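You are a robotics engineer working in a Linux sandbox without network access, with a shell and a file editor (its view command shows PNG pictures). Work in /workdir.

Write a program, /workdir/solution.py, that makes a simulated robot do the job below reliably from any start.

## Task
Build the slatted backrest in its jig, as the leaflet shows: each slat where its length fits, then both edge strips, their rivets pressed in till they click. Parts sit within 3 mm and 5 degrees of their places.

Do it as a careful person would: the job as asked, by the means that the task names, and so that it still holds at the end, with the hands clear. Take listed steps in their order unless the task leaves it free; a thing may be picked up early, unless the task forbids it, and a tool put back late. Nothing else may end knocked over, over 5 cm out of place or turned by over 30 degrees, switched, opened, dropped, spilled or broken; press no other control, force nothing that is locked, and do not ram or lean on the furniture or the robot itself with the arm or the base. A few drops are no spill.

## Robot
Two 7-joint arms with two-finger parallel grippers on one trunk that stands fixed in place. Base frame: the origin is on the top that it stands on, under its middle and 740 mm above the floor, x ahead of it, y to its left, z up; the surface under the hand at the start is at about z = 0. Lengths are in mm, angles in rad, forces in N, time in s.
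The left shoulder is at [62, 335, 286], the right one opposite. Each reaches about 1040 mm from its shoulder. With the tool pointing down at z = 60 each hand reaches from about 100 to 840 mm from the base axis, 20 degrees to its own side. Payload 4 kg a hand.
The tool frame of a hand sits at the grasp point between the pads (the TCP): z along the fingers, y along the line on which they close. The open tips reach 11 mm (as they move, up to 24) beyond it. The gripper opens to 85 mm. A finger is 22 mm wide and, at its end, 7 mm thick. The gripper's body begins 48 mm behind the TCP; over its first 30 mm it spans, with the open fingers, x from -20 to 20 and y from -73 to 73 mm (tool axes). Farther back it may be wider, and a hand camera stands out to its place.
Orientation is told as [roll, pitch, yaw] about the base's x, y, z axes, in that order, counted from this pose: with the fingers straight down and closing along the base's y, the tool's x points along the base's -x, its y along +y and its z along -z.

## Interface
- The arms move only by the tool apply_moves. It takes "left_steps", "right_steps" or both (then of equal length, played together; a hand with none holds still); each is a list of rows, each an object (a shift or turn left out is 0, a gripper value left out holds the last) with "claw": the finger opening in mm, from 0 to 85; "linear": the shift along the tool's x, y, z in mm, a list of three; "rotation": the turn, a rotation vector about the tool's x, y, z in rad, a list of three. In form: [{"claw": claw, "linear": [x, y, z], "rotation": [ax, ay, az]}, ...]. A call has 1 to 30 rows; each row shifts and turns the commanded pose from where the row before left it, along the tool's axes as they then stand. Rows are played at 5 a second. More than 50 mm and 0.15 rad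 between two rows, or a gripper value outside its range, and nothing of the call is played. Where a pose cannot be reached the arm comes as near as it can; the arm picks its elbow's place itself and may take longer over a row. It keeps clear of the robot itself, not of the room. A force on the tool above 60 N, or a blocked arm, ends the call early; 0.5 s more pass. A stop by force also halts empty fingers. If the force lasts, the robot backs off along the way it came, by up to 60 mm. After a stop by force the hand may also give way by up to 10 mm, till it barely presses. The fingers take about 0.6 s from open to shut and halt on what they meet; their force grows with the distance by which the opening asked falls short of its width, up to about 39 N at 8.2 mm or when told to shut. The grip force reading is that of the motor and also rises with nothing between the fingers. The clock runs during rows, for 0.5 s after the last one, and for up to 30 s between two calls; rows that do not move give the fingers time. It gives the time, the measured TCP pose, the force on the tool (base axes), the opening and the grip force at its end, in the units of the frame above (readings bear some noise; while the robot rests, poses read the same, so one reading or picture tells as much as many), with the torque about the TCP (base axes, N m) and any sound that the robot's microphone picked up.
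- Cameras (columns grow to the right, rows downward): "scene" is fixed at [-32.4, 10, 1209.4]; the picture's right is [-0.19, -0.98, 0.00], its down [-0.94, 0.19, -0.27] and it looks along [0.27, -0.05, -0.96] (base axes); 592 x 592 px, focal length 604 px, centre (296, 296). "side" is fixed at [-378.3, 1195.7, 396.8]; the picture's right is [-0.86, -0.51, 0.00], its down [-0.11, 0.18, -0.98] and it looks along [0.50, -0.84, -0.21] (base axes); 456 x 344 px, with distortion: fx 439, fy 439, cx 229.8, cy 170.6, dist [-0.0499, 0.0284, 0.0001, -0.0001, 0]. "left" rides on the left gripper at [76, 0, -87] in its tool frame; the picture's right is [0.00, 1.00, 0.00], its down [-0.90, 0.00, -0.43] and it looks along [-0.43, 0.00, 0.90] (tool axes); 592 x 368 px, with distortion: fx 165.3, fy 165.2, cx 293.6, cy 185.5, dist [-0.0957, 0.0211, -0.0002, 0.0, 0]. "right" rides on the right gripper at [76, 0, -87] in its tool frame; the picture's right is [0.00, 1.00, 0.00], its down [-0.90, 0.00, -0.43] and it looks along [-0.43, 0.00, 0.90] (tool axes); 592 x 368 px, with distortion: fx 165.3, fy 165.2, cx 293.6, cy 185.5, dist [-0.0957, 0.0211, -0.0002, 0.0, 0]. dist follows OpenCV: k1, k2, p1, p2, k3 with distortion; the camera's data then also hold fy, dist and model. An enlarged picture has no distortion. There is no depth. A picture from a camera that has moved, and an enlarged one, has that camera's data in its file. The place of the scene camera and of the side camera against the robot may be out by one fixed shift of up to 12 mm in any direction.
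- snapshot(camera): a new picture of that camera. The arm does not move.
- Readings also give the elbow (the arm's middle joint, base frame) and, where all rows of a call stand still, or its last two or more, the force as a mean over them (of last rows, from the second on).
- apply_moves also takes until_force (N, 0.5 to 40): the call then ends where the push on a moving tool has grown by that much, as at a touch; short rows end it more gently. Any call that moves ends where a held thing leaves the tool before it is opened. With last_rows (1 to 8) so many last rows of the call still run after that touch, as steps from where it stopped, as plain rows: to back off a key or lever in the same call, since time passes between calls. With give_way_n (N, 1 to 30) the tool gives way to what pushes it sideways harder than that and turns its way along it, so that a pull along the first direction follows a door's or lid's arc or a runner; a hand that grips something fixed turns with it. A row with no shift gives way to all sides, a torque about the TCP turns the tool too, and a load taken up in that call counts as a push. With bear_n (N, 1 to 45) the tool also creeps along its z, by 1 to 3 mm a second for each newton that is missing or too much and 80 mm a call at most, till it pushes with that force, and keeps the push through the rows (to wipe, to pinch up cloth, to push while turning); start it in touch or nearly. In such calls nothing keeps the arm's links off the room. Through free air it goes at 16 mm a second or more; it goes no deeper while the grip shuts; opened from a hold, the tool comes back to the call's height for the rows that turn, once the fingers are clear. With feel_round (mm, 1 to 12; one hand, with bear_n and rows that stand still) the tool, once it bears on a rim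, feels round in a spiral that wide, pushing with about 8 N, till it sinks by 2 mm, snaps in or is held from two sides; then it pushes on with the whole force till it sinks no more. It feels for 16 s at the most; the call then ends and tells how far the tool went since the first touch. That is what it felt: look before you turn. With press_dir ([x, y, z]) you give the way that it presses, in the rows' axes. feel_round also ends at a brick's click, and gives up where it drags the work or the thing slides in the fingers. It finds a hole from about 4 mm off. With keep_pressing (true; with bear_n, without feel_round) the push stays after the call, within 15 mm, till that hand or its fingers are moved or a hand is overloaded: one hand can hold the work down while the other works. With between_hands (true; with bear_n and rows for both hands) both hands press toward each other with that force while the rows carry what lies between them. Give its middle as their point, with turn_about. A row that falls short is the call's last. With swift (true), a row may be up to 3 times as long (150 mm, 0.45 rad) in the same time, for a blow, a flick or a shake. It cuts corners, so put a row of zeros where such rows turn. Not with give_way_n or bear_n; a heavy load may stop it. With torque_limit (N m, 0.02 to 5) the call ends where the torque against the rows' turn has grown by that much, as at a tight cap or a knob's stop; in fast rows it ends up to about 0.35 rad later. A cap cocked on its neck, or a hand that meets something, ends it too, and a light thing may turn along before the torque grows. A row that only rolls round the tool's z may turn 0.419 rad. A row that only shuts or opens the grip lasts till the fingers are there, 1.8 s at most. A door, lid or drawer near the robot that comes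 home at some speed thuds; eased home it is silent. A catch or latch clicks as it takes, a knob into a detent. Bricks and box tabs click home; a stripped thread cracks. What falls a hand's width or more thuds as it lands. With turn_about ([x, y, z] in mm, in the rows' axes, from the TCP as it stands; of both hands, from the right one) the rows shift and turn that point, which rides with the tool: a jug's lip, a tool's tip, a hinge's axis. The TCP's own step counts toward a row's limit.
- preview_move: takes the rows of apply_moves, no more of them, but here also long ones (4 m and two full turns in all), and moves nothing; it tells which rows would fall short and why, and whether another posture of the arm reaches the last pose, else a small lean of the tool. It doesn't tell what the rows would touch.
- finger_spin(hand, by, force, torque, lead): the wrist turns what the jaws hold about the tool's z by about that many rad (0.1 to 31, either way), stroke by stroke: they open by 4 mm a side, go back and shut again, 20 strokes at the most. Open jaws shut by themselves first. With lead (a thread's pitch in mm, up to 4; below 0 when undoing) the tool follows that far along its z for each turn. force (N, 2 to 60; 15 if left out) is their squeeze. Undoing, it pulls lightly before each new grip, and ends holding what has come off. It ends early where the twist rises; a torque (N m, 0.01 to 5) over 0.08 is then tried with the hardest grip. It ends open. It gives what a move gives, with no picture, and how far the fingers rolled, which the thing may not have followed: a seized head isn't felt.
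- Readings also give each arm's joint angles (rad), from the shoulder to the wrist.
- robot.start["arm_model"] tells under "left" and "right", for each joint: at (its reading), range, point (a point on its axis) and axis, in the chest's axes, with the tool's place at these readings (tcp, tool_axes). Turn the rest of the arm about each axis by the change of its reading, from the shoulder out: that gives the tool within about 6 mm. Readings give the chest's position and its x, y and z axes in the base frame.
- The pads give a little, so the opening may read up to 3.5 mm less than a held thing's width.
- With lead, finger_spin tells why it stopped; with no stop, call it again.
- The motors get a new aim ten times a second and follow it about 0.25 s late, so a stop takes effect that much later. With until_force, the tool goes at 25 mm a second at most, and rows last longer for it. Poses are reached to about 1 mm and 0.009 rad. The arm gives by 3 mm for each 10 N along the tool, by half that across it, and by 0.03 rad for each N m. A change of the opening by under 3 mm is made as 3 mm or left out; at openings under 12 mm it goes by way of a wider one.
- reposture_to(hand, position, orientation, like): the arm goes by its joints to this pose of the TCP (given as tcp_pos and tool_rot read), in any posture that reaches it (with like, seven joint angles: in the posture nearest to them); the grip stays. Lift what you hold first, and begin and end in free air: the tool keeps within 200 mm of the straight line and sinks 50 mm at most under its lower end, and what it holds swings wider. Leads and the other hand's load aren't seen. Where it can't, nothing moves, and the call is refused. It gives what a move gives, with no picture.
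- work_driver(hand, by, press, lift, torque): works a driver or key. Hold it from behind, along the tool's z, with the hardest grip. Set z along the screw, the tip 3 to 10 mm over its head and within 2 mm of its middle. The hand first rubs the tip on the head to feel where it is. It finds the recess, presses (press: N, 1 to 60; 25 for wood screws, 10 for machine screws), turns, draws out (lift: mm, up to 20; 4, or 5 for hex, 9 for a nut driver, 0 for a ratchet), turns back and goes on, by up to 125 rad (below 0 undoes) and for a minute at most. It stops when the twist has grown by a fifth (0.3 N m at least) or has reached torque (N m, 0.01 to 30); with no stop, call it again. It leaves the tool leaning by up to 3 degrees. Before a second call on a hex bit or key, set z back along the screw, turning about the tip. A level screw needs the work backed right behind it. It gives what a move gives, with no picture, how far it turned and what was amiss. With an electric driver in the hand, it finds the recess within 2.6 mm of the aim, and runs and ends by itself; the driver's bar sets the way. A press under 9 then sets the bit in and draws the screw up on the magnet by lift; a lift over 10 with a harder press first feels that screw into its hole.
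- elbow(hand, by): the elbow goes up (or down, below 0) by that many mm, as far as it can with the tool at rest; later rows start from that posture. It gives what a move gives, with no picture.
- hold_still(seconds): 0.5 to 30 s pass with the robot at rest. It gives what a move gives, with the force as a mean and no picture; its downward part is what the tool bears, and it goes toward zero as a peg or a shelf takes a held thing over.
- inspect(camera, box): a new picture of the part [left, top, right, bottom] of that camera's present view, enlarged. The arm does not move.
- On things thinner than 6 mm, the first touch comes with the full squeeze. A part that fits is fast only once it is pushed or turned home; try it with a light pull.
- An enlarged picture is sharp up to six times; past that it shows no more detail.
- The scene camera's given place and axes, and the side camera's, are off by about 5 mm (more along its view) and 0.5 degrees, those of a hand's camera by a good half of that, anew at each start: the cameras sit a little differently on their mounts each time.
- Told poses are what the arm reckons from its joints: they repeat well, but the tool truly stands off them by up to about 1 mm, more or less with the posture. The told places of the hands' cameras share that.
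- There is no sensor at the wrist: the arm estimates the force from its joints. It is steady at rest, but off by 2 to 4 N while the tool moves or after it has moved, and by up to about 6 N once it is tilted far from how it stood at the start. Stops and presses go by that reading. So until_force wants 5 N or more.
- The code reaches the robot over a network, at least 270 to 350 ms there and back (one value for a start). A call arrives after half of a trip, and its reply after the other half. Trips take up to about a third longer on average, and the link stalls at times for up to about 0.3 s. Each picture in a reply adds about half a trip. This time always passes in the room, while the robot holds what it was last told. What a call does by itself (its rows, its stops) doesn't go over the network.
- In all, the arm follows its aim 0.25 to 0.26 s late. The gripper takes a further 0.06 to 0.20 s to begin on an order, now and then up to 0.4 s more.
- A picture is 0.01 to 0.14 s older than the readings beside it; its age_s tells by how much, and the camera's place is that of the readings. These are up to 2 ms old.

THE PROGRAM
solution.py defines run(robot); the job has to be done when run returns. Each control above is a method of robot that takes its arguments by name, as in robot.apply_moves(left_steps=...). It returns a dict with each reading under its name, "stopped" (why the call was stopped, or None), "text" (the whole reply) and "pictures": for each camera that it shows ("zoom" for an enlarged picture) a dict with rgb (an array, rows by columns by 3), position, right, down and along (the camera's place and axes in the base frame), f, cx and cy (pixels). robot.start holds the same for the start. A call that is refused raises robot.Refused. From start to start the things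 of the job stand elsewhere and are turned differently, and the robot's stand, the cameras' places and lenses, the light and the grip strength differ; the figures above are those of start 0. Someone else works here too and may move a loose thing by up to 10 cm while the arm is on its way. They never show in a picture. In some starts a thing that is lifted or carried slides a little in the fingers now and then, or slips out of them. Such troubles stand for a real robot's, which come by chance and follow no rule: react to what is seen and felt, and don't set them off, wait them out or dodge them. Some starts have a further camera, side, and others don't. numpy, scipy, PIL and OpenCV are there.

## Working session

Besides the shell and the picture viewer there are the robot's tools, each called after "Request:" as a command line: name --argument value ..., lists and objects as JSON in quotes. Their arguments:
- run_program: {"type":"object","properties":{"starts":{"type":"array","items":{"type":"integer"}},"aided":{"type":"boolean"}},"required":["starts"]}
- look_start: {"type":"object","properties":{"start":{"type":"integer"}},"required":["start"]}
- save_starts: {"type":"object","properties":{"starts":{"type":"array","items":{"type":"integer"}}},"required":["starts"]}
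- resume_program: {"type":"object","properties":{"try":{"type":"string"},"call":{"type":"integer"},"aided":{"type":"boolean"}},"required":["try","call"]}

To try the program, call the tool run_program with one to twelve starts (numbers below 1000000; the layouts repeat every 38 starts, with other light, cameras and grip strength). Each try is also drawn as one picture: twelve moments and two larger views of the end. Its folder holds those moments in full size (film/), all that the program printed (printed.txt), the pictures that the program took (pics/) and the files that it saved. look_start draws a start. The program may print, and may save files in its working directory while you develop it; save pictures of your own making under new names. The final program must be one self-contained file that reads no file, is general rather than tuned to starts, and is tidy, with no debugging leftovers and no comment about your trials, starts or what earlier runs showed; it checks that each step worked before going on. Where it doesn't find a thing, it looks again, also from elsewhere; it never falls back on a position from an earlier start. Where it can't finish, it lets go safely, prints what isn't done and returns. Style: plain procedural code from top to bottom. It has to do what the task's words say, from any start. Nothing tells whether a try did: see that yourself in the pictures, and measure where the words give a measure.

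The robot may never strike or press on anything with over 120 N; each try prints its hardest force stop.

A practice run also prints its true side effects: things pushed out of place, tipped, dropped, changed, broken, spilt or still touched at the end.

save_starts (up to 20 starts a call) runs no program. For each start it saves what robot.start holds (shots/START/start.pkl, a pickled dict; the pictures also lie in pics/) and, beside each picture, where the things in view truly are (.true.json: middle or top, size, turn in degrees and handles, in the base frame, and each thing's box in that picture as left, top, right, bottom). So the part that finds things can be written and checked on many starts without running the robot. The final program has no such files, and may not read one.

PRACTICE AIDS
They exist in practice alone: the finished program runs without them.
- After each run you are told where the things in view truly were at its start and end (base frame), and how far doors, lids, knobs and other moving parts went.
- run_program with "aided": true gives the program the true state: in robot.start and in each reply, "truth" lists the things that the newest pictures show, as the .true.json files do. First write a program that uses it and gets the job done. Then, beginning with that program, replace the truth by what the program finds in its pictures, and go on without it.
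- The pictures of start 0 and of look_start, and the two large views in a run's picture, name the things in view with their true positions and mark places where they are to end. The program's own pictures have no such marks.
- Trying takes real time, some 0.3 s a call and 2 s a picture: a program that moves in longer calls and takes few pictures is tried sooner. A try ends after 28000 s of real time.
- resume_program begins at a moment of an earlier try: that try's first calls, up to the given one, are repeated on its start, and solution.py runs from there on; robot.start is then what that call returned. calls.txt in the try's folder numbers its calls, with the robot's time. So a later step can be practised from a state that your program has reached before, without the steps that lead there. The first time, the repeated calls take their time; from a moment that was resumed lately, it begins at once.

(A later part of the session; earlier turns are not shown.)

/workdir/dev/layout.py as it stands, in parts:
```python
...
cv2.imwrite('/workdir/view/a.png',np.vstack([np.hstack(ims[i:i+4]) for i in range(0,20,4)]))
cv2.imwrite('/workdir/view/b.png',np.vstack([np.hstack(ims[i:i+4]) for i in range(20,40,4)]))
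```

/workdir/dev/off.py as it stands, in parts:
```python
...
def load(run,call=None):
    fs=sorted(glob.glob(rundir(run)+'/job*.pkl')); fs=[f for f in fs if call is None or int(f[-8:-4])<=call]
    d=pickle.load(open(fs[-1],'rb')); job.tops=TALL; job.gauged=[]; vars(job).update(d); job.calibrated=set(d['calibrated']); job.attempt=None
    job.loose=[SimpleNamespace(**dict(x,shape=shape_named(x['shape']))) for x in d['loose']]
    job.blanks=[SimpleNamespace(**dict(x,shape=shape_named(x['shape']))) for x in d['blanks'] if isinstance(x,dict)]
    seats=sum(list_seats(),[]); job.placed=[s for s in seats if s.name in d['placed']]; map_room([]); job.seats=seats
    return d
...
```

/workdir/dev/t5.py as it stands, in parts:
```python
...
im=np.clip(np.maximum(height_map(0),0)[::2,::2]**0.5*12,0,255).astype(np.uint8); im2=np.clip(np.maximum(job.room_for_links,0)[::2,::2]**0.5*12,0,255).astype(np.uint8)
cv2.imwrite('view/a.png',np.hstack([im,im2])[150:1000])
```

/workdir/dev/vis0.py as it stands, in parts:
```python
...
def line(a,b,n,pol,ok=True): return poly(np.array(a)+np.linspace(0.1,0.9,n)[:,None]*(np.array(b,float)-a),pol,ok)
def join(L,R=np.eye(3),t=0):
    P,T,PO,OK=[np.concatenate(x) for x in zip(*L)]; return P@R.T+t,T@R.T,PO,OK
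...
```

```bash
cd /workdir; awk '/== press rivet 1/{f=1} f' runs/063_start256/log.txt | cut -c1-260; tail -75 runs/062_start256/calls.txt | tr '\n' ';' | cut -c1-2500
```

```text
== press rivet 1 pic 175 call 625 t 1146.6
  plan right [array([ 325., -330.,  340.,    0.,    0.,  180.]), array([ 247., -517.,  340.,  -45.,    0.,  180.])] 0.1
  plan left [array([400., 319., 340.,  -2.,   0., 180.]), array([ 474., -121.,   74.,    0.,    0.,  180.])] 0.2
   reply 1170.0 ["stopped in row 14 (left hand): the force on the tool changed by as much as was asked; the commanded pose now lies on the row's line, as far along as the tool got"]
   touch True [ 474.7 -121.8   65.7] [0.6 1.4 0.4]
   reply 1181.5 ['heard: snap']
pressed rivet 1 left cost 0.0/0.0 [ 474.2  -121.42   64.78    0.      0.    180.  ] open 0.0+0 t 1183.6
== press rivet 2 pic 175 call 643 t 1183.6
   reply 1192.3 ["stopped in row 14 (left hand): the force on the tool changed by as much as was asked; the commanded pose now lies on the row's line, as far along as the tool got"]
   touch True [ 252.3 -159.9   65.6] [ 0.   1.2 -0.7]
   reply 1199.9 ['heard: snap']
pressed rivet 2 left cost 0.0/0.0 [ 252.19 -159.17   64.78    0.      0.    180.  ] open 0.0+0 t 1201.8
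== press rivet 3 pic 175 call 654 t 1201.8
   reply 1210.9 ["stopped in row 12 (left hand): the force on the tool changed by as much as was asked; the commanded pose now lies on the row's line, as far along as the tool got"]
   touch True [474.5  90.8  65.6] [ 0.8  3.8 -0.9]
   reply 1217.3 ['heard: snap']
pressed rivet 3 left cost 0.0/0.0 [474.25  90.78  64.78   0.     0.   180.  ] open 0.0+0 t 1219.0
== press rivet 4 pic 175 call 664 t 1219.0
  plan right [array([ 480., -330.,  220.,    0.,    0.,  180.]), array([252., 129.,  74.,   0.,   0., 180.])] 0.1
   reply 1238.0 ["stopped in row 14 (right hand): the force on the tool changed by as much as was asked; the commanded pose now lies on the row's line, as far along as the tool got"]
   touch True [252.  128.6  65.4] [ 0.  -0.3  1. ]
   reply 1244.5 ['heard: snap']
pressed rivet 4 right cost 0.0/0.0 [252.25 128.63  64.78   0.     0.   180.  ] open 0.0+0 t 1246.2
644 1190.2 s apply_moves;645 1191.3 s apply_moves;646 1192.5 s apply_moves;647 1193.6 s apply_moves;648 1194.6 s apply_moves;649 1195.0 s inspect;650 1196.7 s apply_moves;651 1197.7 s apply_moves;652 1198.8 s apply_moves;653 1199.9 s apply_moves;654 1201.0 s apply_moves;655 1203.8 s apply_moves;656 1204.1 s inspect;657 1205.7 s apply_moves;658 1206.7 s apply_moves;659 1207.8 s apply_moves;660 1211.2 s apply_moves;661 1213.2 s apply_moves;662 1215.0 s apply_moves;663 1215.5 s inspect;664 1217.1 s apply_moves;665 1221.4 s reposture_to;666 1225.4 s reposture_to;667 1228.7 s reposture_to;668 1232.1 s reposture_to;669 1233.2 s apply_moves;670 1234.6 s hold_still;671 1238.4 s apply_moves;672 1239.6 s apply_moves;673 1240.9 s apply_moves;674 1242.1 s apply_moves;675 1243.4 s apply_moves;676 1244.7 s apply_moves;677 1246.0 s apply_moves;678 1247.3 s apply_moves;679 1248.5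 s apply_moves;680 1249.8 s apply_moves;681 1251.9 s apply_moves;682 1254.4 s reposture_to;683 1255.5 s apply_moves;684 1256.8 s hold_still;685 1260.5 s apply_moves;686 1261.8 s apply_moves;687 1263.0 s apply_moves;688 1264.3 s apply_moves;689 1265.6 s apply_moves;690 1266.9 s apply_moves;691 1268.6 s apply_moves;692 1272.0 s reposture_to;693 1273.0 s apply_moves;694 1274.4 s hold_still;695 1277.8 s apply_moves;696 1279.0 s apply_moves;697 1280.4 s apply_moves;698 1281.7 s apply_moves;699 1283.1 s apply_moves;700 1284.3 s apply_moves;701 1285.6 s apply_moves;702 1287.5 s apply_moves;703 1289.1 s apply_moves;704 1292.6 s reposture_to;705 1295.5 s reposture_to;706 1300.0 s reposture_to;707 1301.0 s apply_moves;708 1302.3 s hold_still;709 1306.2 s apply_moves;710 1307.5 s apply_moves;711 1308.8 s apply_moves;712 1310.1 s apply_moves;713 1311.4 s apply_moves;714 1312.6 s apply_moves;715 1313.8 s apply_moves;716 1315.7 s apply_moves;717 1317.9 s apply_moves;718 1322.5 s reposture_to;
```

```bash
cd /workdir; awk '{print $4}' runs/062_start256/calls.txt | sort | uniq -c; awk 'NF>4' runs/062_start256/calls.txt | head; ls runs/062_start256/film; awk '/== rivet 1/{f=1} /== press rivet 1/{f=0} f' runs/063_start256/log.txt | grep -v "^ look\|  plan\|    fit" | cut -c1-230 | head -90
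```

```text
    380 apply_moves
      4 hold_still
    185 inspect
    149 reposture_to
00_0s.png
01_52s.png
02_101s.png
03_153s.png
04_221s.png
05_312s.png
06_436s.png
07_604s.png
08_840s.png
09_985s.png
10_1152s.png
11_1323s.png
== rivet 1 pic 123 call 363 t 595.5
examined rivet [ 521.68 -225.44    7.84  139.71   -1.86    0.64] 1.00/1.00 cpu 0.9
   closed 14.7
took rivet right cost 1.0/1.0 [ 522.1  -225.8    26.65  139.71    0.    180.  ] open 14.9+11 width 14.7 48.6 t 623.5
set down right cost 3.7/3.7 [ 465.   -330.     27.07  -90.     17.19  180.  ] open 0.0+0 [ 465.37 -324.77    9.87  -90.11   15.32    0.81] cpu 2.4 t 644.2
== rivet 1 pic 126 call 382 t 644.2
examined rivet [ 466.01 -326.78    8.31  -89.93   17.94    0.86] 1.00/1.00 cpu 1.1
   closed 14.3
took rivet left cost 0.7/0.9 [ 465.99 -311.88   24.39  -89.93  -48.06  180.  ] open 14.9+11 width 14.3 47.9 t 673.1
   reply 696.2 ["stopped in row 7 (left hand): the force on the tool changed by as much as was asked; the commanded pose now lies on the row's line, as far along as the tool got"]
   touch True [ 472.2 -109.    70.3] [2.3 1.7 3. ]
   touch False [ 478.3 -111.2   58.8] [ 2.   1.3 -1.5]
== rivet 2 pic 133 call 415 t 708.1
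!! examine Setback: the part does not lie where it was seen pic 135 t 714.2
!!!! rivet 2 the part does not lie where it was seen pic 135 t 714.2
== rivet 2 pic 135 call 419 t 714.2
examined rivet [ 227.95 -247.72    8.3    87.9    17.14    1.59] 0.92/1.00 cpu 1.0
   closed 26.0
!! take Setback: the fingers hold more than the part pic 138 t 742.9
!!!! rivet 2 the fingers hold more than the part pic 138 t 742.9
== rivet 2 pic 138 call 432 t 744.5
  part rivet [ 228.52 -246.81    6.95   92.85    0.      0.  ] 0.5 0.0
  part rivet [ 188.91 -225.51    6.95  157.5     0.      0.  ] 0.5 0.0
  part rivet [ 321.73 -271.36   13.84   74.58    0.      0.  ] 0.48 0.0
examined rivet [ 227.54 -247.67    8.3    87.73   17.14    1.55] 0.98/1.00 cpu 1.1
   closed 26.0
!! take Setback: the fingers hold more than the part pic 143 t 774.0
!!!! rivet 2 the fingers hold more than the part pic 143 t 774.0
== rivet 2 pic 143 call 447 t 775.5
  part rivet [ 229.64 -245.61   12.28   73.73    0.      0.  ] 0.5 0.0
  part rivet [ 189.52 -224.94    6.95  157.48    0.      0.  ] 0.5 0.0
  part rivet [ 318.93 -276.91    6.95   34.35    0.      0.  ] 0.49 0.0
examined rivet [ 227.7  -247.84    8.3    87.88   17.04    1.58] 0.98/1.00 cpu 1.2
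   closed 24.4
took rivet right cost 3.7/4.0 [ 224.77 -241.17   25.63   -2.12   17.19  180.  ] open 24.3+11 width 24.4 47.6 t 817.6
set down right cost 3.4/3.8 [ 495.   -270.     24.14 -120.      0.    180.  ] open 0.0+0 [ 485.41 -273.98    9.14  -35.02   16.1   -16.15] cpu 3.2 t 835.3
== rivet 2 pic 148 call 471 t 835.3
examined rivet [ 178.61 -221.75    7.97   -7.93   -4.81   -1.54] 0.98/1.00 cpu 1.3
   closed 14.7
took rivet left cost 1.4/1.4 [ 182.16 -222.24   26.35   -7.93   17.19  180.  ] open 14.9+11 width 14.7 48.1 t 874.2
set down left cost 4.7/4.7 [435.   240.    26.87   0.    34.38 180.  ] open 0.0+0 [426.03 239.74  11.11   0.12  12.43  -1.34] cpu 1.8 t 888.8
== rivet 2 pic 151 call 495 t 888.8
examined rivet [ 486.53 -274.11    8.31  -35.17   17.42    0.69] 0.99/1.00 cpu 1.0
   closed 14.7
took rivet left cost 1.1/1.3 [ 476.17 -266.8    26.18  -35.17  -40.58  180.  ] open 14.9+11 width 14.7 46.9 t 919.9
   reply 941.9 ["stopped in row 9 (left hand): the force on the tool changed by as much as was asked; the commanded pose now lies on the row's line, as far along as the tool got"]
   touch True [ 241.6 -150.3   68.9] [ 1.2  1.  -0.6]
   touch False [ 238.1 -156.8   57.9] [0.1 2.8 1.5]
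== rivet 3 pic 158 call 532 t 958.5
examined rivet [425.96 239.54   8.3    0.55  17.37   2.39] 1.00/1.00 cpu 1.0
   closed 14.3
took rivet right cost 1.2/1.5 [414.19 239.43  26.68   0.55 -32.63 180.  ] open 14.9+11 width 14.3 47.8 t 991.8
   reply 1008.0 ["stopped in row 9 (right hand): the force on the tool changed by as much as was asked; the commanded pose now lies on the row's line, as far along as the tool got"]
   touch True [469.7  79.5  67.4] [-0.1 -1.2  1. ]
   touch False [477.   78.5  57.8] [-1.5  0.5  3.7]
== rivet 4 pic 165 call 564 t 1017.5
examined rivet [ 322.07 -273.92    7.98   65.34   -4.82    0.14] 0.91/1.00 cpu 1.0
   closed 14.7
took rivet left cost 1.3/1.3 [ 320.59 -277.14   26.76   65.34    0.    180.  ] open 14.9+11 width 14.7 47.7 t 1049.3
set down left cost 4.0/4.0 [585.   180.    27.27   0.    22.92 180.  ] open 0.0+0 [580.   179.86   8.83   0.1   18.27   0.03] cpu 2.6 t 1067.9
== rivet 4 pic 168 call 583 t 1067.9
examined rivet [580.73 179.63   8.3    0.18  17.51   2.29] 0.99/1.00 cpu 1.2
   closed 14.3
took rivet right cost 0.7/0.7 [565.71 179.58  24.26   0.18 -48.49 180.  ] open 14.9+11 width 14.3 48.1 t 1103.8
   reply 1124.1 ["stopped in row 8 (right hand): the force on the tool changed by as much as was asked; the commanded pose now lies on the row's line, as far along as the tool got"]
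   touch True [241.6 123.3  70.5] [0.8 0.6 0.3]
   reply 1135.8 ["stopped in row 12 (right hand): the force on the tool changed by as much as was asked; the commanded pose now lies on the row's line, as far along as the tool got"]
   touch True [239.1 130.5  62.5] [0.7 0.4 0.8]
   touch False [239.7 128.4  58.6] [0.3 0.1 1.9]
```

View /workdir/runs/062_start256/film.png

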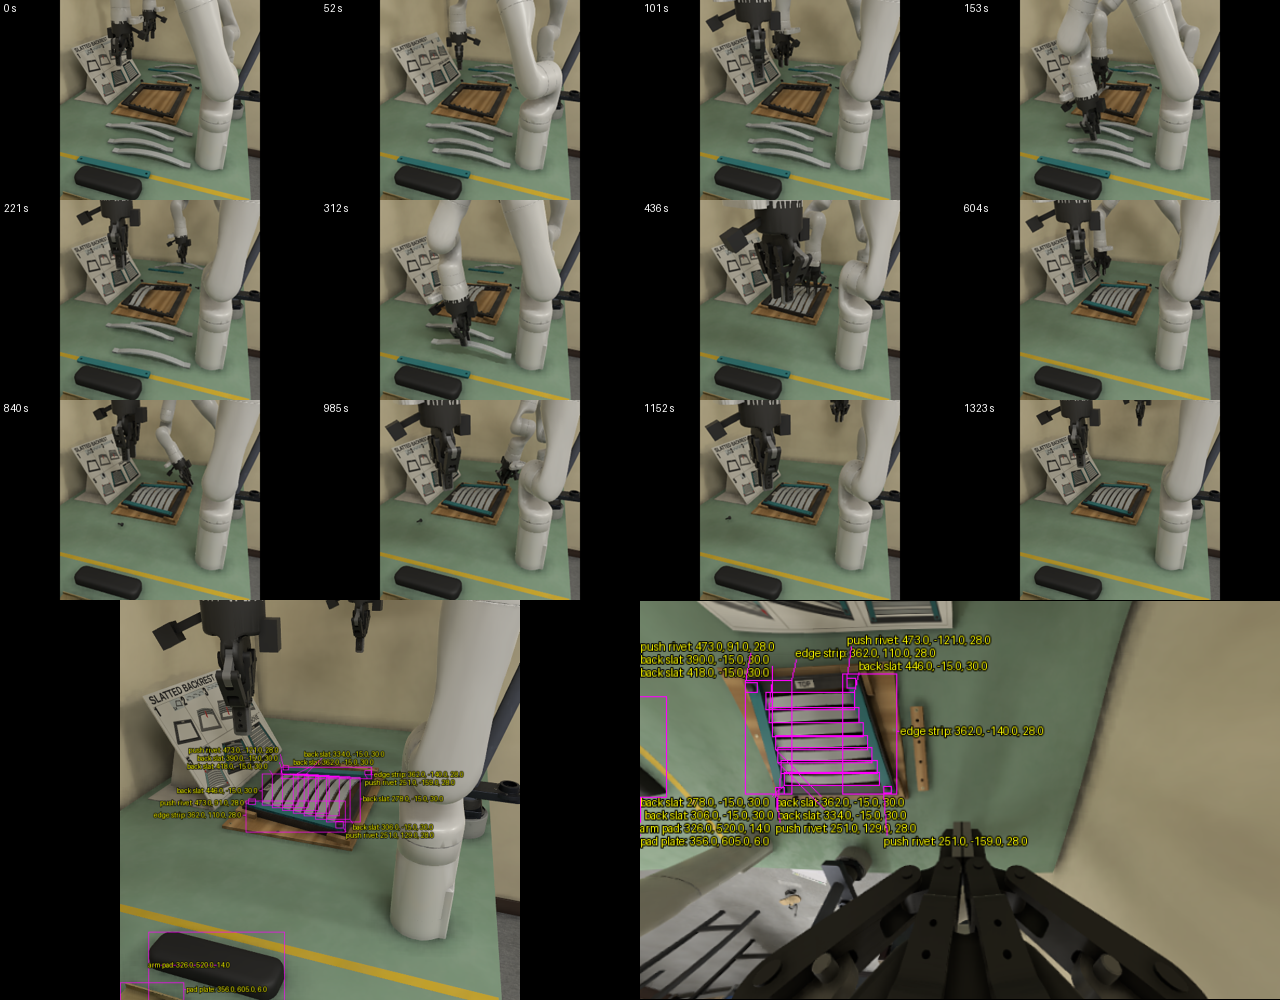

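```bash
cd /workdir; python - <<'E'
L=[l.split() for l in open('runs/062_start256/calls.txt')]
t0=0; out=[]
for n,t,_,k in L:
    n=int(n); t=float(t)
    if n>=365: out.append(f"{n}{k[0].upper() if k!='apply_moves' else 'a'}{t-t0:.1f}")
    t0=t
print(' '.join(out))
E
ls runs/062_start256/pics | grep -c png; ls runs/062_start256/pics | sort -n | tail -4; cat runs/062_start256/pics/$(ls runs/062_start256/pics | grep json | sort -n | tail -1) | head -c 900
```

```text
365R12.6 366R1.3 367a2.4 368a1.5 369a1.7 370a1.5 371R2.7 372I0.4 373R2.2 374I0.5 375a2.5 376R4.8 377R2.6 378R6.7 379I0.4 380a1.3 381a1.1 382a2.4 383a1.3 384a1.5 385R11.2 386I0.4 387a1.7 388a1.2 389I0.3 390a1.7 391a1.1 392a1.1 393a1.1 394a2.4 395I0.5 396a1.5 397a1.0 398a1.1 399a3.5 400a1.4 401a1.9 402I0.5 403R4.7 404I0.3 405R2.0 406I0.4 407a2.7 408R3.8 409I0.3 410a1.3 411a1.1 412a1.1 413a1.1 414a1.1 415a2.5 416a1.6 417a1.5 418R5.4 419R1.3 420a2.5 421a1.6 422a2.2 423a1.5 424R1.5 425R3.7 426I0.4 427R1.9 428I0.4 429a2.9 430R7.6 431I0.4 432a1.3 433a1.1 434a1.1 435a1.1 436a1.1 437a2.6 438a1.4 439a1.5 440a1.6 441R5.2 442R3.8 443I0.3 444R2.6 445I0.4 446R3.5 447R4.2 448I0.3 449R2.1 450I0.4 451R5.5 452I0.4 453a1.2 454a1.1 455a1.1 456a1.1 457a2.6 458a1.5 459a1.5 460a1.6 461R3.3 462I0.4 463R2.8 464I0.4 465R2.8 466I0.3 467R2.0 468I0.3 469a3.7 470R4.6 471R3.1 472I0.4 473a1.5 474a1.1 475a1.0 476a1.1 477a2.4 478a1.6 479a1.6 480a1.5 481a1.6 482a1.1 483a1.7 484R3.8 485R3.7 486I0.4 487R2.0 488I0.3 489a2.3 490R10.0 491I0.4 492a1.4 493a1.0 494a2.5 495a1.8 496a1.6 497R6.0 498R4.9 499a2.5 500a1.4 501a1.9 502a1.6 503R4.3 504I0.4 505R2.0 506I0.4 507a2.2 508R3.4 509I0.3 510a1.3 511a1.1 512a2.4 513a1.5 514a1.5 515R5.0 516R1.1 517a2.4 518a1.5 519a1.7 520a1.6 521R2.1 522I0.4 523R1.9 524I0.4 525a2.3 526R3.2 527R2.5 528R6.5 529R4.8 530I0.3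 531a1.3 532a1.1 533a2.4 534a1.5 535a1.5 536R11.0 537R1.3 538I0.4 539a1.5 540a1.1 541a1.0 542I0.5 543a1.6 544a1.1 545a2.2 546I0.4 547a1.6 548a1.1 549a1.0 550a3.3 551a1.6 552a1.9 553I0.4 554R2.6 555R3.0 556I0.4 557R2.0 558I0.4 559a2.0 560R3.6 561R2.6 562R4.8 563R2.1 564I0.4 565a1.4 566a2.5 567a1.6 568a1.7 569R3.5 570R4.0 571I0.5 572a1.6 573a1.1 574a1.1 575a1.1 576I0.3 577a1.7 578a2.8 579I0.4 580a1.4 581a1.2 582a1.1 583a3.5 584a1.5 585a1.7 586I0.5 587R4.5 588I0.3 589R3.5 590I0.3 591R3.1 592I0.4 593R8.3 594R4.7 595I0.4 596R3.2 597I0.3 598R3.4 599I0.4 600R3.4 601R2.9 602R2.9 603I0.3 604R2.0 605I0.4 606a2.4 607R3.5 608I0.4 609a1.2 610a1.3 611a1.0 612a1.4 613a2.5 614a1.4 615a1.6 616R8.4 617R2.8 618a2.5 619a1.5 620a1.8 621a1.5 622R2.7 623I0.3 624R2.1 625I0.4 626a2.5 627R2.8 628R3.4 629R7.8 630R4.5 631I0.3 632a1.3 633a1.1 634a1.2 635a1.1 636a1.1 637a1.1 638a2.4 639a1.5 640a1.6 641R9.8 642R1.2 643I0.3 644a1.6 645a1.1 646a1.2 647a1.1 648a1.0 649I0.4 650a1.7 651a1.0 652a1.1 653a1.1 654a1.1 655a2.8 656I0.3 657a1.6 658a1.0 659a1.1 660a3.4 661a2.0 662a1.8 663I0.5 664a1.6 665R4.3 666R4.0 667R3.3 668R3.4 669a1.1 670H1.4 671a3.8 672a1.2 673a1.3 674a1.2 675a1.3 676a1.3 677a1.3 678a1.3 679a1.2 680a1.3 681a2.1 682R2.5 683a1.1 684H1.3 685a3.7 686a1.3 687a1.2 688a1.3 689a1.3 690a1.3 691a1.7 692R3.4 693a1.0 694H1.4 695a3.4 696a1.2 697a1.4 698a1.3 699a1.4 700a1.2 701a1.3 702a1.9 703a1.6 704R3.5 705R2.9 706R4.5 707a1.0 708H1.3 709a3.9 710a1.3 711a1.3 712a1.3 713a1.3 714a1.2 715a1.2 716a1.9 717a2.2 718R4.6
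189
710_zoom.json
710_zoom.png
718_zoom.json
718_zoom.png
{"position": [118.3, 134.5, 110.7], "right": [0.0338, 0.9995, 0.0002], "down": [0.5312, -0.0181, 0.8471], "along": [0.8466, -0.0285, -0.5315], "f": 980.7, "cx": 278.2, "cy": 169.1, "age_s": 0.035}
```

```bash
cd /workdir; cat > solution.py <<'E'
def run(robot):
    print(robot.start["text"][:1500])
E
```

```text
(no output)
```

Request:
resume_program --try "062_start256" --call 668

```text
start 256: the program ran to its end; ended at 1232 s after 0 calls; force stops 4, the hardest at 93 N; side effects: none; picture: runs/064_start256/film.png
truly, at the start (base frame, mm): back slat middle [265.0, 218.0, 14.0], turned 0.0 degrees; back slat middle [340.0, 260.0, 14.0], turned -2.0 degrees; back slat middle [303.0, 336.0, 14.0], turned 5.0 degrees; back slat middle [247.0, 384.0, 14.0], turned 1.0 degrees; back slat middle [372.0, -316.0, 14.0], turned -3.0 degrees; back slat middle [395.0, -528.0, 14.0], turned -165.0 degrees; back slat middle [289.0, -386.0, 14.0], turned 172.0 degrees; edge strip middle [346.0, 457.0, 4.0], turned -89.0 degrees; edge strip middle [435.0, -442.0, 4.0], turned -90.0 degrees; push rivet middle [186.0, -222.0, 8.0], turned 100.0 degrees; push rivet middle [229.0, -240.0, 6.0], turned 116.0 degrees; push rivet middle [324.0, -268.0, 8.0], turned -43.0 degrees; push rivet middle [515.0, -221.0, 8.0], turned 31.0 degrees; leaflet middle [661.0, -108.0, 133.0], turned -91.0 degrees; backrest frame middle [361.0, -15.0, 19.0], turned -90.0 degrees
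truly, at the end (base frame, mm): back slat middle [362.0, -15.0, 30.0], turned 90.0 degrees; back slat middle [278.0, -14.0, 30.0], turned -90.0 degrees; back slat middle [418.0, -15.0, 30.0], turned 90.0 degrees; back slat middle [334.0, -15.0, 30.0], turned 90.0 degrees; back slat middle [446.0, -15.0, 30.0], turned -90.0 degrees; back slat middle [306.0, -14.0, 30.0], turned -90.0 degrees; back slat middle [390.0, -14.0, 30.0], turned 90.0 degrees; edge strip middle [362.0, 110.0, 28.0], turned -100.0 degrees; edge strip middle [362.0, -140.0, 28.0], turned -80.0 degrees; push rivet middle [473.0, 91.0, 30.0], turned -80.0 degrees; push rivet middle [251.0, 129.0, 30.0], turned -101.0 degrees; push rivet middle [250.0, -158.0, 30.0], turned 119.0 degrees; push rivet middle [473.0, -121.0, 30.0], turned 51.0 degrees; backrest frame middle [362.0, -14.0, 19.0], turned -90.0 degrees; leaflet middle [661.0, -108.0, 133.0], turned -91.0 degrees
time_s: 1232.1
left_tcp_pos: [474.2, -121.0, 72.9]
left_tool_rot: [-0.001, 0.004, 3.138]
left_contact_force: [2.9, 1.2, 0.0]
left_wrist_torque: [-0.13, 0.42, 0.22]
left_gripper_width: 0.0
left_grasp_force: 36.9
left_joint angles: [0.831, 0.934, 0.005, 1.148, 0.0, 1.059, -0.824]
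left_elbow: [292.1, 84.0, 535.9]
right_tcp_pos: [247.3, -517.3, 339.9]
right_tool_rot: [-0.004, 0.0, 2.36]
right_contact_force: [-0.4, 0.2, -1.2]
right_wrist_torque: [-0.01, 0.04, 0.05]
right_gripper_width: 22.0
right_grasp_force: 0.0
right_joint angles: [-0.728, -0.108, 0.059, 1.854, 0.003, 1.396, 0.005]
right_elbow: [22.9, -303.9, 704.1]
chest position: [0.1, -0.2, 285.7]
chest axes: [[1.0, -0.0001, 0.0], [0.0001, 1.0, 0.0], [0.0, 0.0, 1.0]]
stops so far: 4, the hardest at 93 N
```

```bash
cd /workdir; cat > solution.py <<'E'
def run(robot):
    print([line for line in robot.start["text"].splitlines() if line.startswith("stop")])
E
python - <<'E'
L=[l.split() for l in open('/workdir/runs/062_start256/calls.txt')]
t0=0; out=[]
for n,t,_,k in L:
    n=int(n); t=float(t)
    if n<366: out.append(f"{n}{k[0].upper() if k!='apply_moves' else 'a'}{t-t0:.1f}")
    t0=t
print(' '.join(out))
E
```

```text
1a1.5 2I0.3 3a1.7 4I0.4 5R6.3 6I0.4 7R2.9 8I0.4 9R3.5 10I0.3 11R6.1 12I0.3 13R3.2 14I0.4 15R3.5 16I0.4 17a11.6 18R4.8 19R3.7 20I0.3 21R7.6 22I0.4 23R7.3 24I0.5 25I0.5 26a2.3 27R7.7 28R7.2 29I0.5 30R7.5 31I0.4 32R7.5 33I0.4 34I0.6 35a3.3 36R7.5 37I0.4 38I0.6 39a1.3 40a1.8 41a1.5 42a1.5 43R7.4 44I0.3 45I0.7 46a1.7 47a1.4 48I0.5 49I0.6 50a1.3 51a3.6 52I0.3 53I0.6 54a1.8 55a1.4 56I0.4 57I0.5 58a2.4 59R2.5 60R2.4 61I0.3 62I0.6 63a1.3 64a1.1 65a1.1 66a1.0 67a1.2 68a1.6 69a1.5 70a1.5 71R7.8 72R1.5 73R6.9 74I0.5 75I0.5 76a1.4 77a1.0 78a1.2 79a1.2 80a1.4 81I0.4 82I0.5 83a1.7 84a1.1 85a1.1 86a1.1 87a3.6 88I0.4 89I0.6 90a1.5 91a1.4 92I0.4 93I0.6 94a1.7 95R3.8 96I0.5 97I0.6 98a1.3 99a1.1 100a1.6 101a1.3 102a1.5 103R7.3 104R1.5 105R7.0 106I0.5 107I0.6 108a1.3 109a1.1 110a1.4 111I0.4 112I0.6 113a1.7 114a1.1 115a1.1 116a1.1 117a1.1 118a1.0 119a3.2 120I0.4 121I0.5 122a2.5 123a1.5 124I0.4 125I0.6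 126a2.2 127R2.0 128R3.6 129I0.4 130I0.5 131a1.4 132a1.1 133a1.1 134a1.7 135a1.3 136a1.5 137R6.8 138I0.4 139I0.5 140a1.5 141a1.0 142a1.1 143a1.1 144a1.1 145a1.4 146I0.4 147I0.6 148a1.3 149a3.3 150I0.3 151I0.6 152a2.0 153a1.8 154I0.3 155I0.6 156a2.2 157R2.4 158R2.7 159I0.4 160I0.6 161a1.3 162a1.6 163a1.4 164a1.6 165R4.6 166R6.1 167R2.9 168I0.4 169I0.6 170a2.1 171a1.1 172a1.5 173I0.3 174I0.6 175a1.5 176I0.4 177I0.6 178a1.5 179a1.0 180a1.1 181a1.1 182a1.1 183a3.1 184I0.5 185I0.5 186a1.7 187a1.7 188I0.3 189I0.6 190a1.7 191R3.6 192I0.4 193I0.6 194a1.3 195a1.1 196a1.6 197a1.5 198a1.5 199R7.5 200R4.9 201R1.3 202I0.4 203I0.6 204a1.6 205a1.5 206I0.4 207I0.5 208a1.5 209a1.1 210a1.1 211a1.0 212a1.1 213a1.1 214a2.8 215I0.5 216I0.5 217a2.0 218a1.5 219I0.5 220I0.6 221a2.3 222R2.7 223R5.0 224I0.4 225I0.5 226a1.3 227a1.7 228a1.5 229a1.5 230R5.3 231R1.2 232I0.5 233I0.6 234a1.5 235a1.1 236a1.6 237I0.4 238I0.6 239a1.4 240a1.1 241a1.2 242a1.1 243a1.1 244a3.1 245I0.4 246I0.5 247a2.1 248a1.7 249I0.3 250I0.6 251R3.6 252I0.4 253R2.0 254I0.4 255a1.9 256R4.3 257I0.4 258I0.6 259a1.2 260a1.2 261a2.3 262a1.5 263a1.7 264R3.3 265I0.3 266I0.6 267a1.5 268a1.0 269a1.2 270a1.1 271a1.1 272a1.2 273I0.4 274I0.6 275a1.4 276I0.4 277I0.7 278a1.5 279a1.0 280a1.1 281a1.1 282a2.5 283I0.3 284I0.6 285a1.9 286a1.4 287I0.4 288I0.6 289a2.9 290R3.4 291R2.4 292I0.4 293I0.6 294a1.2 295a2.5 296a1.7 297a1.6 298R3.7 299a2.7 300a1.5 301a1.7 302a1.5 303R3.3 304R3.2 305I0.3 306R2.1 307I0.4 308R3.8 309I0.4 310a3.7 311R5.0 312I0.4 313I0.5 314a1.3 315a1.1 316a1.0 317a2.5 318a1.3 319a1.5 320R2.2 321I0.4 322I0.6 323a2.0 324a1.1 325a1.1 326a1.0 327a1.4 328I0.3 329I0.6 330a2.0 331a1.1 332a2.4 333I0.4 334I0.6 335a2.0 336I0.3 337I0.6 338a2.1 339a1.1 340a1.1 341a1.0 342a2.5 343I0.5 344I0.5 345a2.5 346a1.7 347I0.4 348I0.5 349R3.5 350I0.4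 351R2.3 352I0.4 353R3.6 354I0.4 355R2.0 356I0.3 357a2.2 358R10.3 359I0.5 360a1.3 361a1.0 362a2.5 363a1.5 364a1.5 365R12.6
```

Request:
resume_program --try "062_start256" --call 365

```text
start 256: the program ran to its end; ended at 625 s after 0 calls; force stops 0; side effects: br rivet3 is still touched; picture: runs/065_start256/film.png
truly, at the start (base frame, mm): back slat middle [265.0, 218.0, 14.0], turned 0.0 degrees; back slat middle [340.0, 260.0, 14.0], turned -2.0 degrees; back slat middle [303.0, 336.0, 14.0], turned 5.0 degrees; back slat middle [247.0, 384.0, 14.0], turned 1.0 degrees; back slat middle [372.0, -316.0, 14.0], turned -3.0 degrees; back slat middle [395.0, -528.0, 14.0], turned -165.0 degrees; back slat middle [289.0, -386.0, 14.0], turned 172.0 degrees; edge strip middle [346.0, 457.0, 4.0], turned -89.0 degrees; edge strip middle [435.0, -442.0, 4.0], turned -90.0 degrees; push rivet middle [186.0, -222.0, 8.0], turned 100.0 degrees; push rivet middle [229.0, -240.0, 6.0], turned 116.0 degrees; push rivet middle [324.0, -268.0, 8.0], turned -43.0 degrees; push rivet middle [515.0, -221.0, 8.0], turned 31.0 degrees; leaflet middle [661.0, -108.0, 133.0], turned -91.0 degrees; backrest frame middle [361.0, -15.0, 19.0], turned -90.0 degrees
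truly, at the end (base frame, mm): back slat middle [362.0, -15.0, 30.0], turned 90.0 degrees; back slat middle [278.0, -14.0, 30.0], turned -90.0 degrees; back slat middle [418.0, -15.0, 30.0], turned 90.0 degrees; back slat middle [334.0, -15.0, 30.0], turned 90.0 degrees; back slat middle [446.0, -15.0, 30.0], turned -90.0 degrees; back slat middle [306.0, -14.0, 30.0], turned -90.0 degrees; back slat middle [390.0, -14.0, 30.0], turned 90.0 degrees; edge strip middle [362.0, 111.0, 28.0], turned -100.0 degrees; edge strip middle [361.0, -140.0, 28.0], turned -80.0 degrees; push rivet middle [186.0, -222.0, 8.0], turned 100.0 degrees; push rivet middle [229.0, -240.0, 6.0], turned 116.0 degrees; push rivet middle [324.0, -268.0, 8.0], turned -44.0 degrees; push rivet middle [465.0, -332.0, 55.0], turned -119.0 degrees; leaflet middle [661.0, -108.0, 133.0], turned -91.0 degrees; arm pad middle [326.0, 520.0, 14.0], turned -90.0 degrees; backrest frame middle [362.0, -14.0, 19.0], turned -90.0 degrees
[]
```

```bash
cd /workdir; python - <<'E'
import cv2,numpy as np,json
ns=[426,428,431,443,448,450,452,462,466,468,472,486,488,491,504,509]
L=[]
for n in ns:
    im=cv2.imread(f'runs/062_start256/pics/{n}_zoom.png'); j=json.load(open(f'runs/062_start256/pics/{n}_zoom.json'))
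    print(n,im.shape,j['position'],j['along'],j['right'])
    k=380/max(im.shape[:2]); im=cv2.resize(im,None,fx=k,fy=k,interpolation=cv2.INTER_AREA)
    im=np.pad(im,((0,380-im.shape[0]),(0,380-im.shape[1]),(0,0)))
    im=(255*(im/255.)**0.7).astype(np.uint8)
    cv2.putText(im,str(n),(4,18),0,0.6,(0,255,255),2); L.append(im)
cv2.imwrite('view/a.png',np.vstack([np.hstack(L[i:i+4]) for i in range(0,16,4)]))
E
```

```text
[ WARN:0@0.010] global loadsave.cpp:275 findDecoder imread_('runs/062_start256/pics/426_zoom.png'): can't open/read file: check file path/integrity
Traceback (most recent call last):
  File "<stdin>", line 5, in <module>
FileNotFoundError: [Errno 2] No such file or directory: 'runs/062_start256/pics/426_zoom.json'
```

View /workdir/view/a.png

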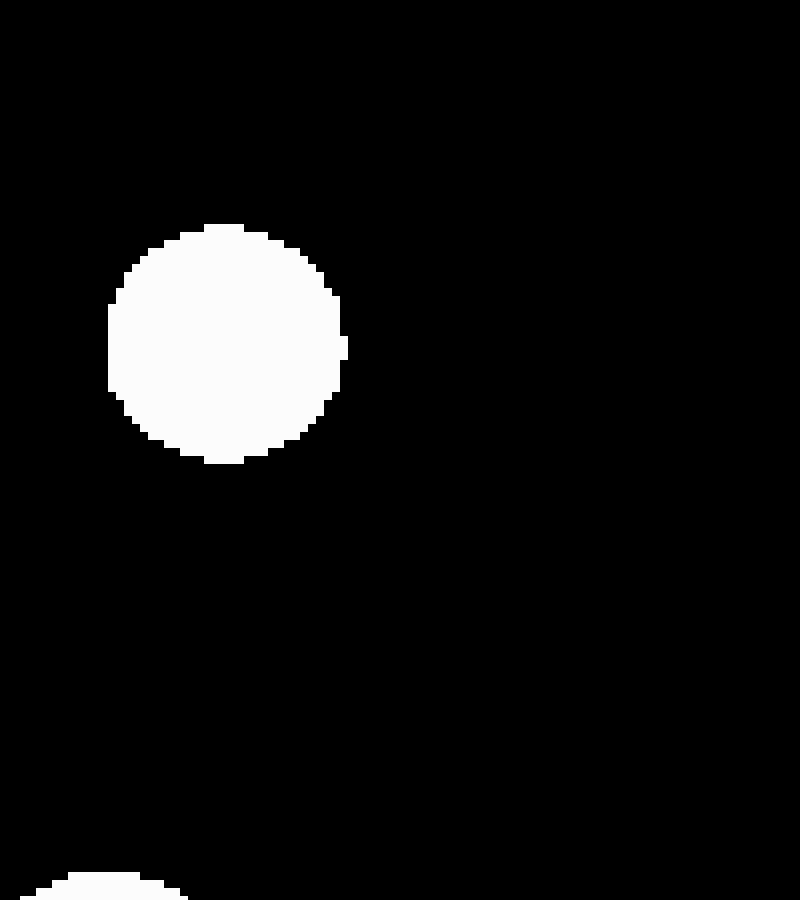

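```bash
cd /workdir; python - <<'E'
import cv2,numpy as np,json,glob,os
calls=[int(l.split()[0]) for l in open('runs/062_start256/calls.txt') if 'inspect' in l]
fs=sorted(glob.glob('runs/062_start256/pics/*_zoom.png'),key=lambda f:int(os.path.basename(f).split('_')[0]))
print(len(calls),len(fs))
F=dict(zip(calls,fs))
ns=[426,428,431,443,448,450,452,462,466,468,472,486,488,491,504,509]
L=[]
for n in ns:
    im=cv2.imread(F[n]); j=json.load(open(F[n][:-3]+'json'))
    print(n,F[n][-12:],im.shape,j['position'],j['along'],j['right'])
    k=380/max(im.shape[:2]); im=cv2.resize(im,None,fx=k,fy=k,interpolation=cv2.INTER_AREA)
    im=np.pad(im,((0,380-im.shape[0]),(0,380-im.shape[1]),(0,0)))
    im=(255*(im/255.)**0.7).astype(np.uint8)
    cv2.putText(im,str(n),(4,18),0,0.6,(0,255,255),2); L.append(im)
cv2.imwrite('view/b.png',np.vstack([np.hstack(L[i:i+4]) for i in range(0,16,4)]))
E
```

```text
185 185
426 471_zoom.png (373, 592, 3) [229.5, -245.6, 196.6] [0.1665, 0.3961, -0.903] [-0.9252, 0.3793, -0.0042]
428 473_zoom.png (373, 592, 3) [314.3, -245.6, 196.3] [0.1658, 0.3963, -0.9031] [-0.9252, 0.3792, -0.0034]
431 477_zoom.png (373, 592, 3) [303.9, -242.4, 149.0] [-0.427, 0.0027, -0.9043] [-0.003, -1.0, -0.0016]
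443 489_zoom.png (373, 592, 3) [228.4, -241.4, 399.2] [-0.3008, -0.3014, -0.9049] [0.7065, -0.7077, 0.0009]
448 494_zoom.png (373, 592, 3) [231.7, -239.9, 196.1] [0.1633, 0.3988, -0.9024] [-0.9247, 0.3809, 0.001]
450 496_zoom.png (373, 592, 3) [317.6, -240.5, 196.3] [0.1637, 0.3994, -0.902] [-0.9246, 0.3809, 0.0009]
452 499_zoom.png (373, 592, 3) [150.9, -241.5, 147.9] [0.4347, 0.003, -0.9006] [0.001, 1.0, 0.0038]
462 509_zoom.png (373, 592, 3) [226.3, -241.9, 399.5] [0.3103, 0.3036, -0.9008] [-0.7072, 0.707, -0.0053]
466 513_zoom.png (373, 592, 3) [226.5, -240.4, 196.2] [0.3066, 0.3037, -0.9021] [-0.7032, 0.711, 0.0004]
468 515_zoom.png (373, 592, 3) [142.0, -240.8, 196.6] [0.3043, 0.3044, -0.9027] [-0.7083, 0.7059, -0.0006]
472 519_zoom.png (373, 592, 3) [340.9, -245.8, 97.4] [-0.8373, 0.0319, -0.5458] [-0.0394, -0.9992, 0.0019]
486 534_zoom.png (373, 592, 3) [322.6, -265.8, 201.2] [0.1671, 0.399, -0.9016] [-0.9233, 0.3839, -0.0012]
488 536_zoom.png (373, 592, 3) [237.6, -266.2, 201.0] [0.1669, 0.3983, -0.902] [-0.9236, 0.3833, -0.0016]
491 539_zoom.png (373, 592, 3) [350.6, -208.5, 149.4] [-0.179, -0.3871, -0.9045] [0.9078, -0.4195, -0.0002]
504 553_zoom.png (373, 592, 3) [432.7, 239.6, 199.0] [-0.3021, -0.306, -0.9029] [0.7059, -0.7083, 0.0038]
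509 558_zoom.png (373, 592, 3) [497.3, 234.8, 148.8] [-0.425, 0.0114, -0.9051] [-0.0202, -0.9998, -0.0031]
```

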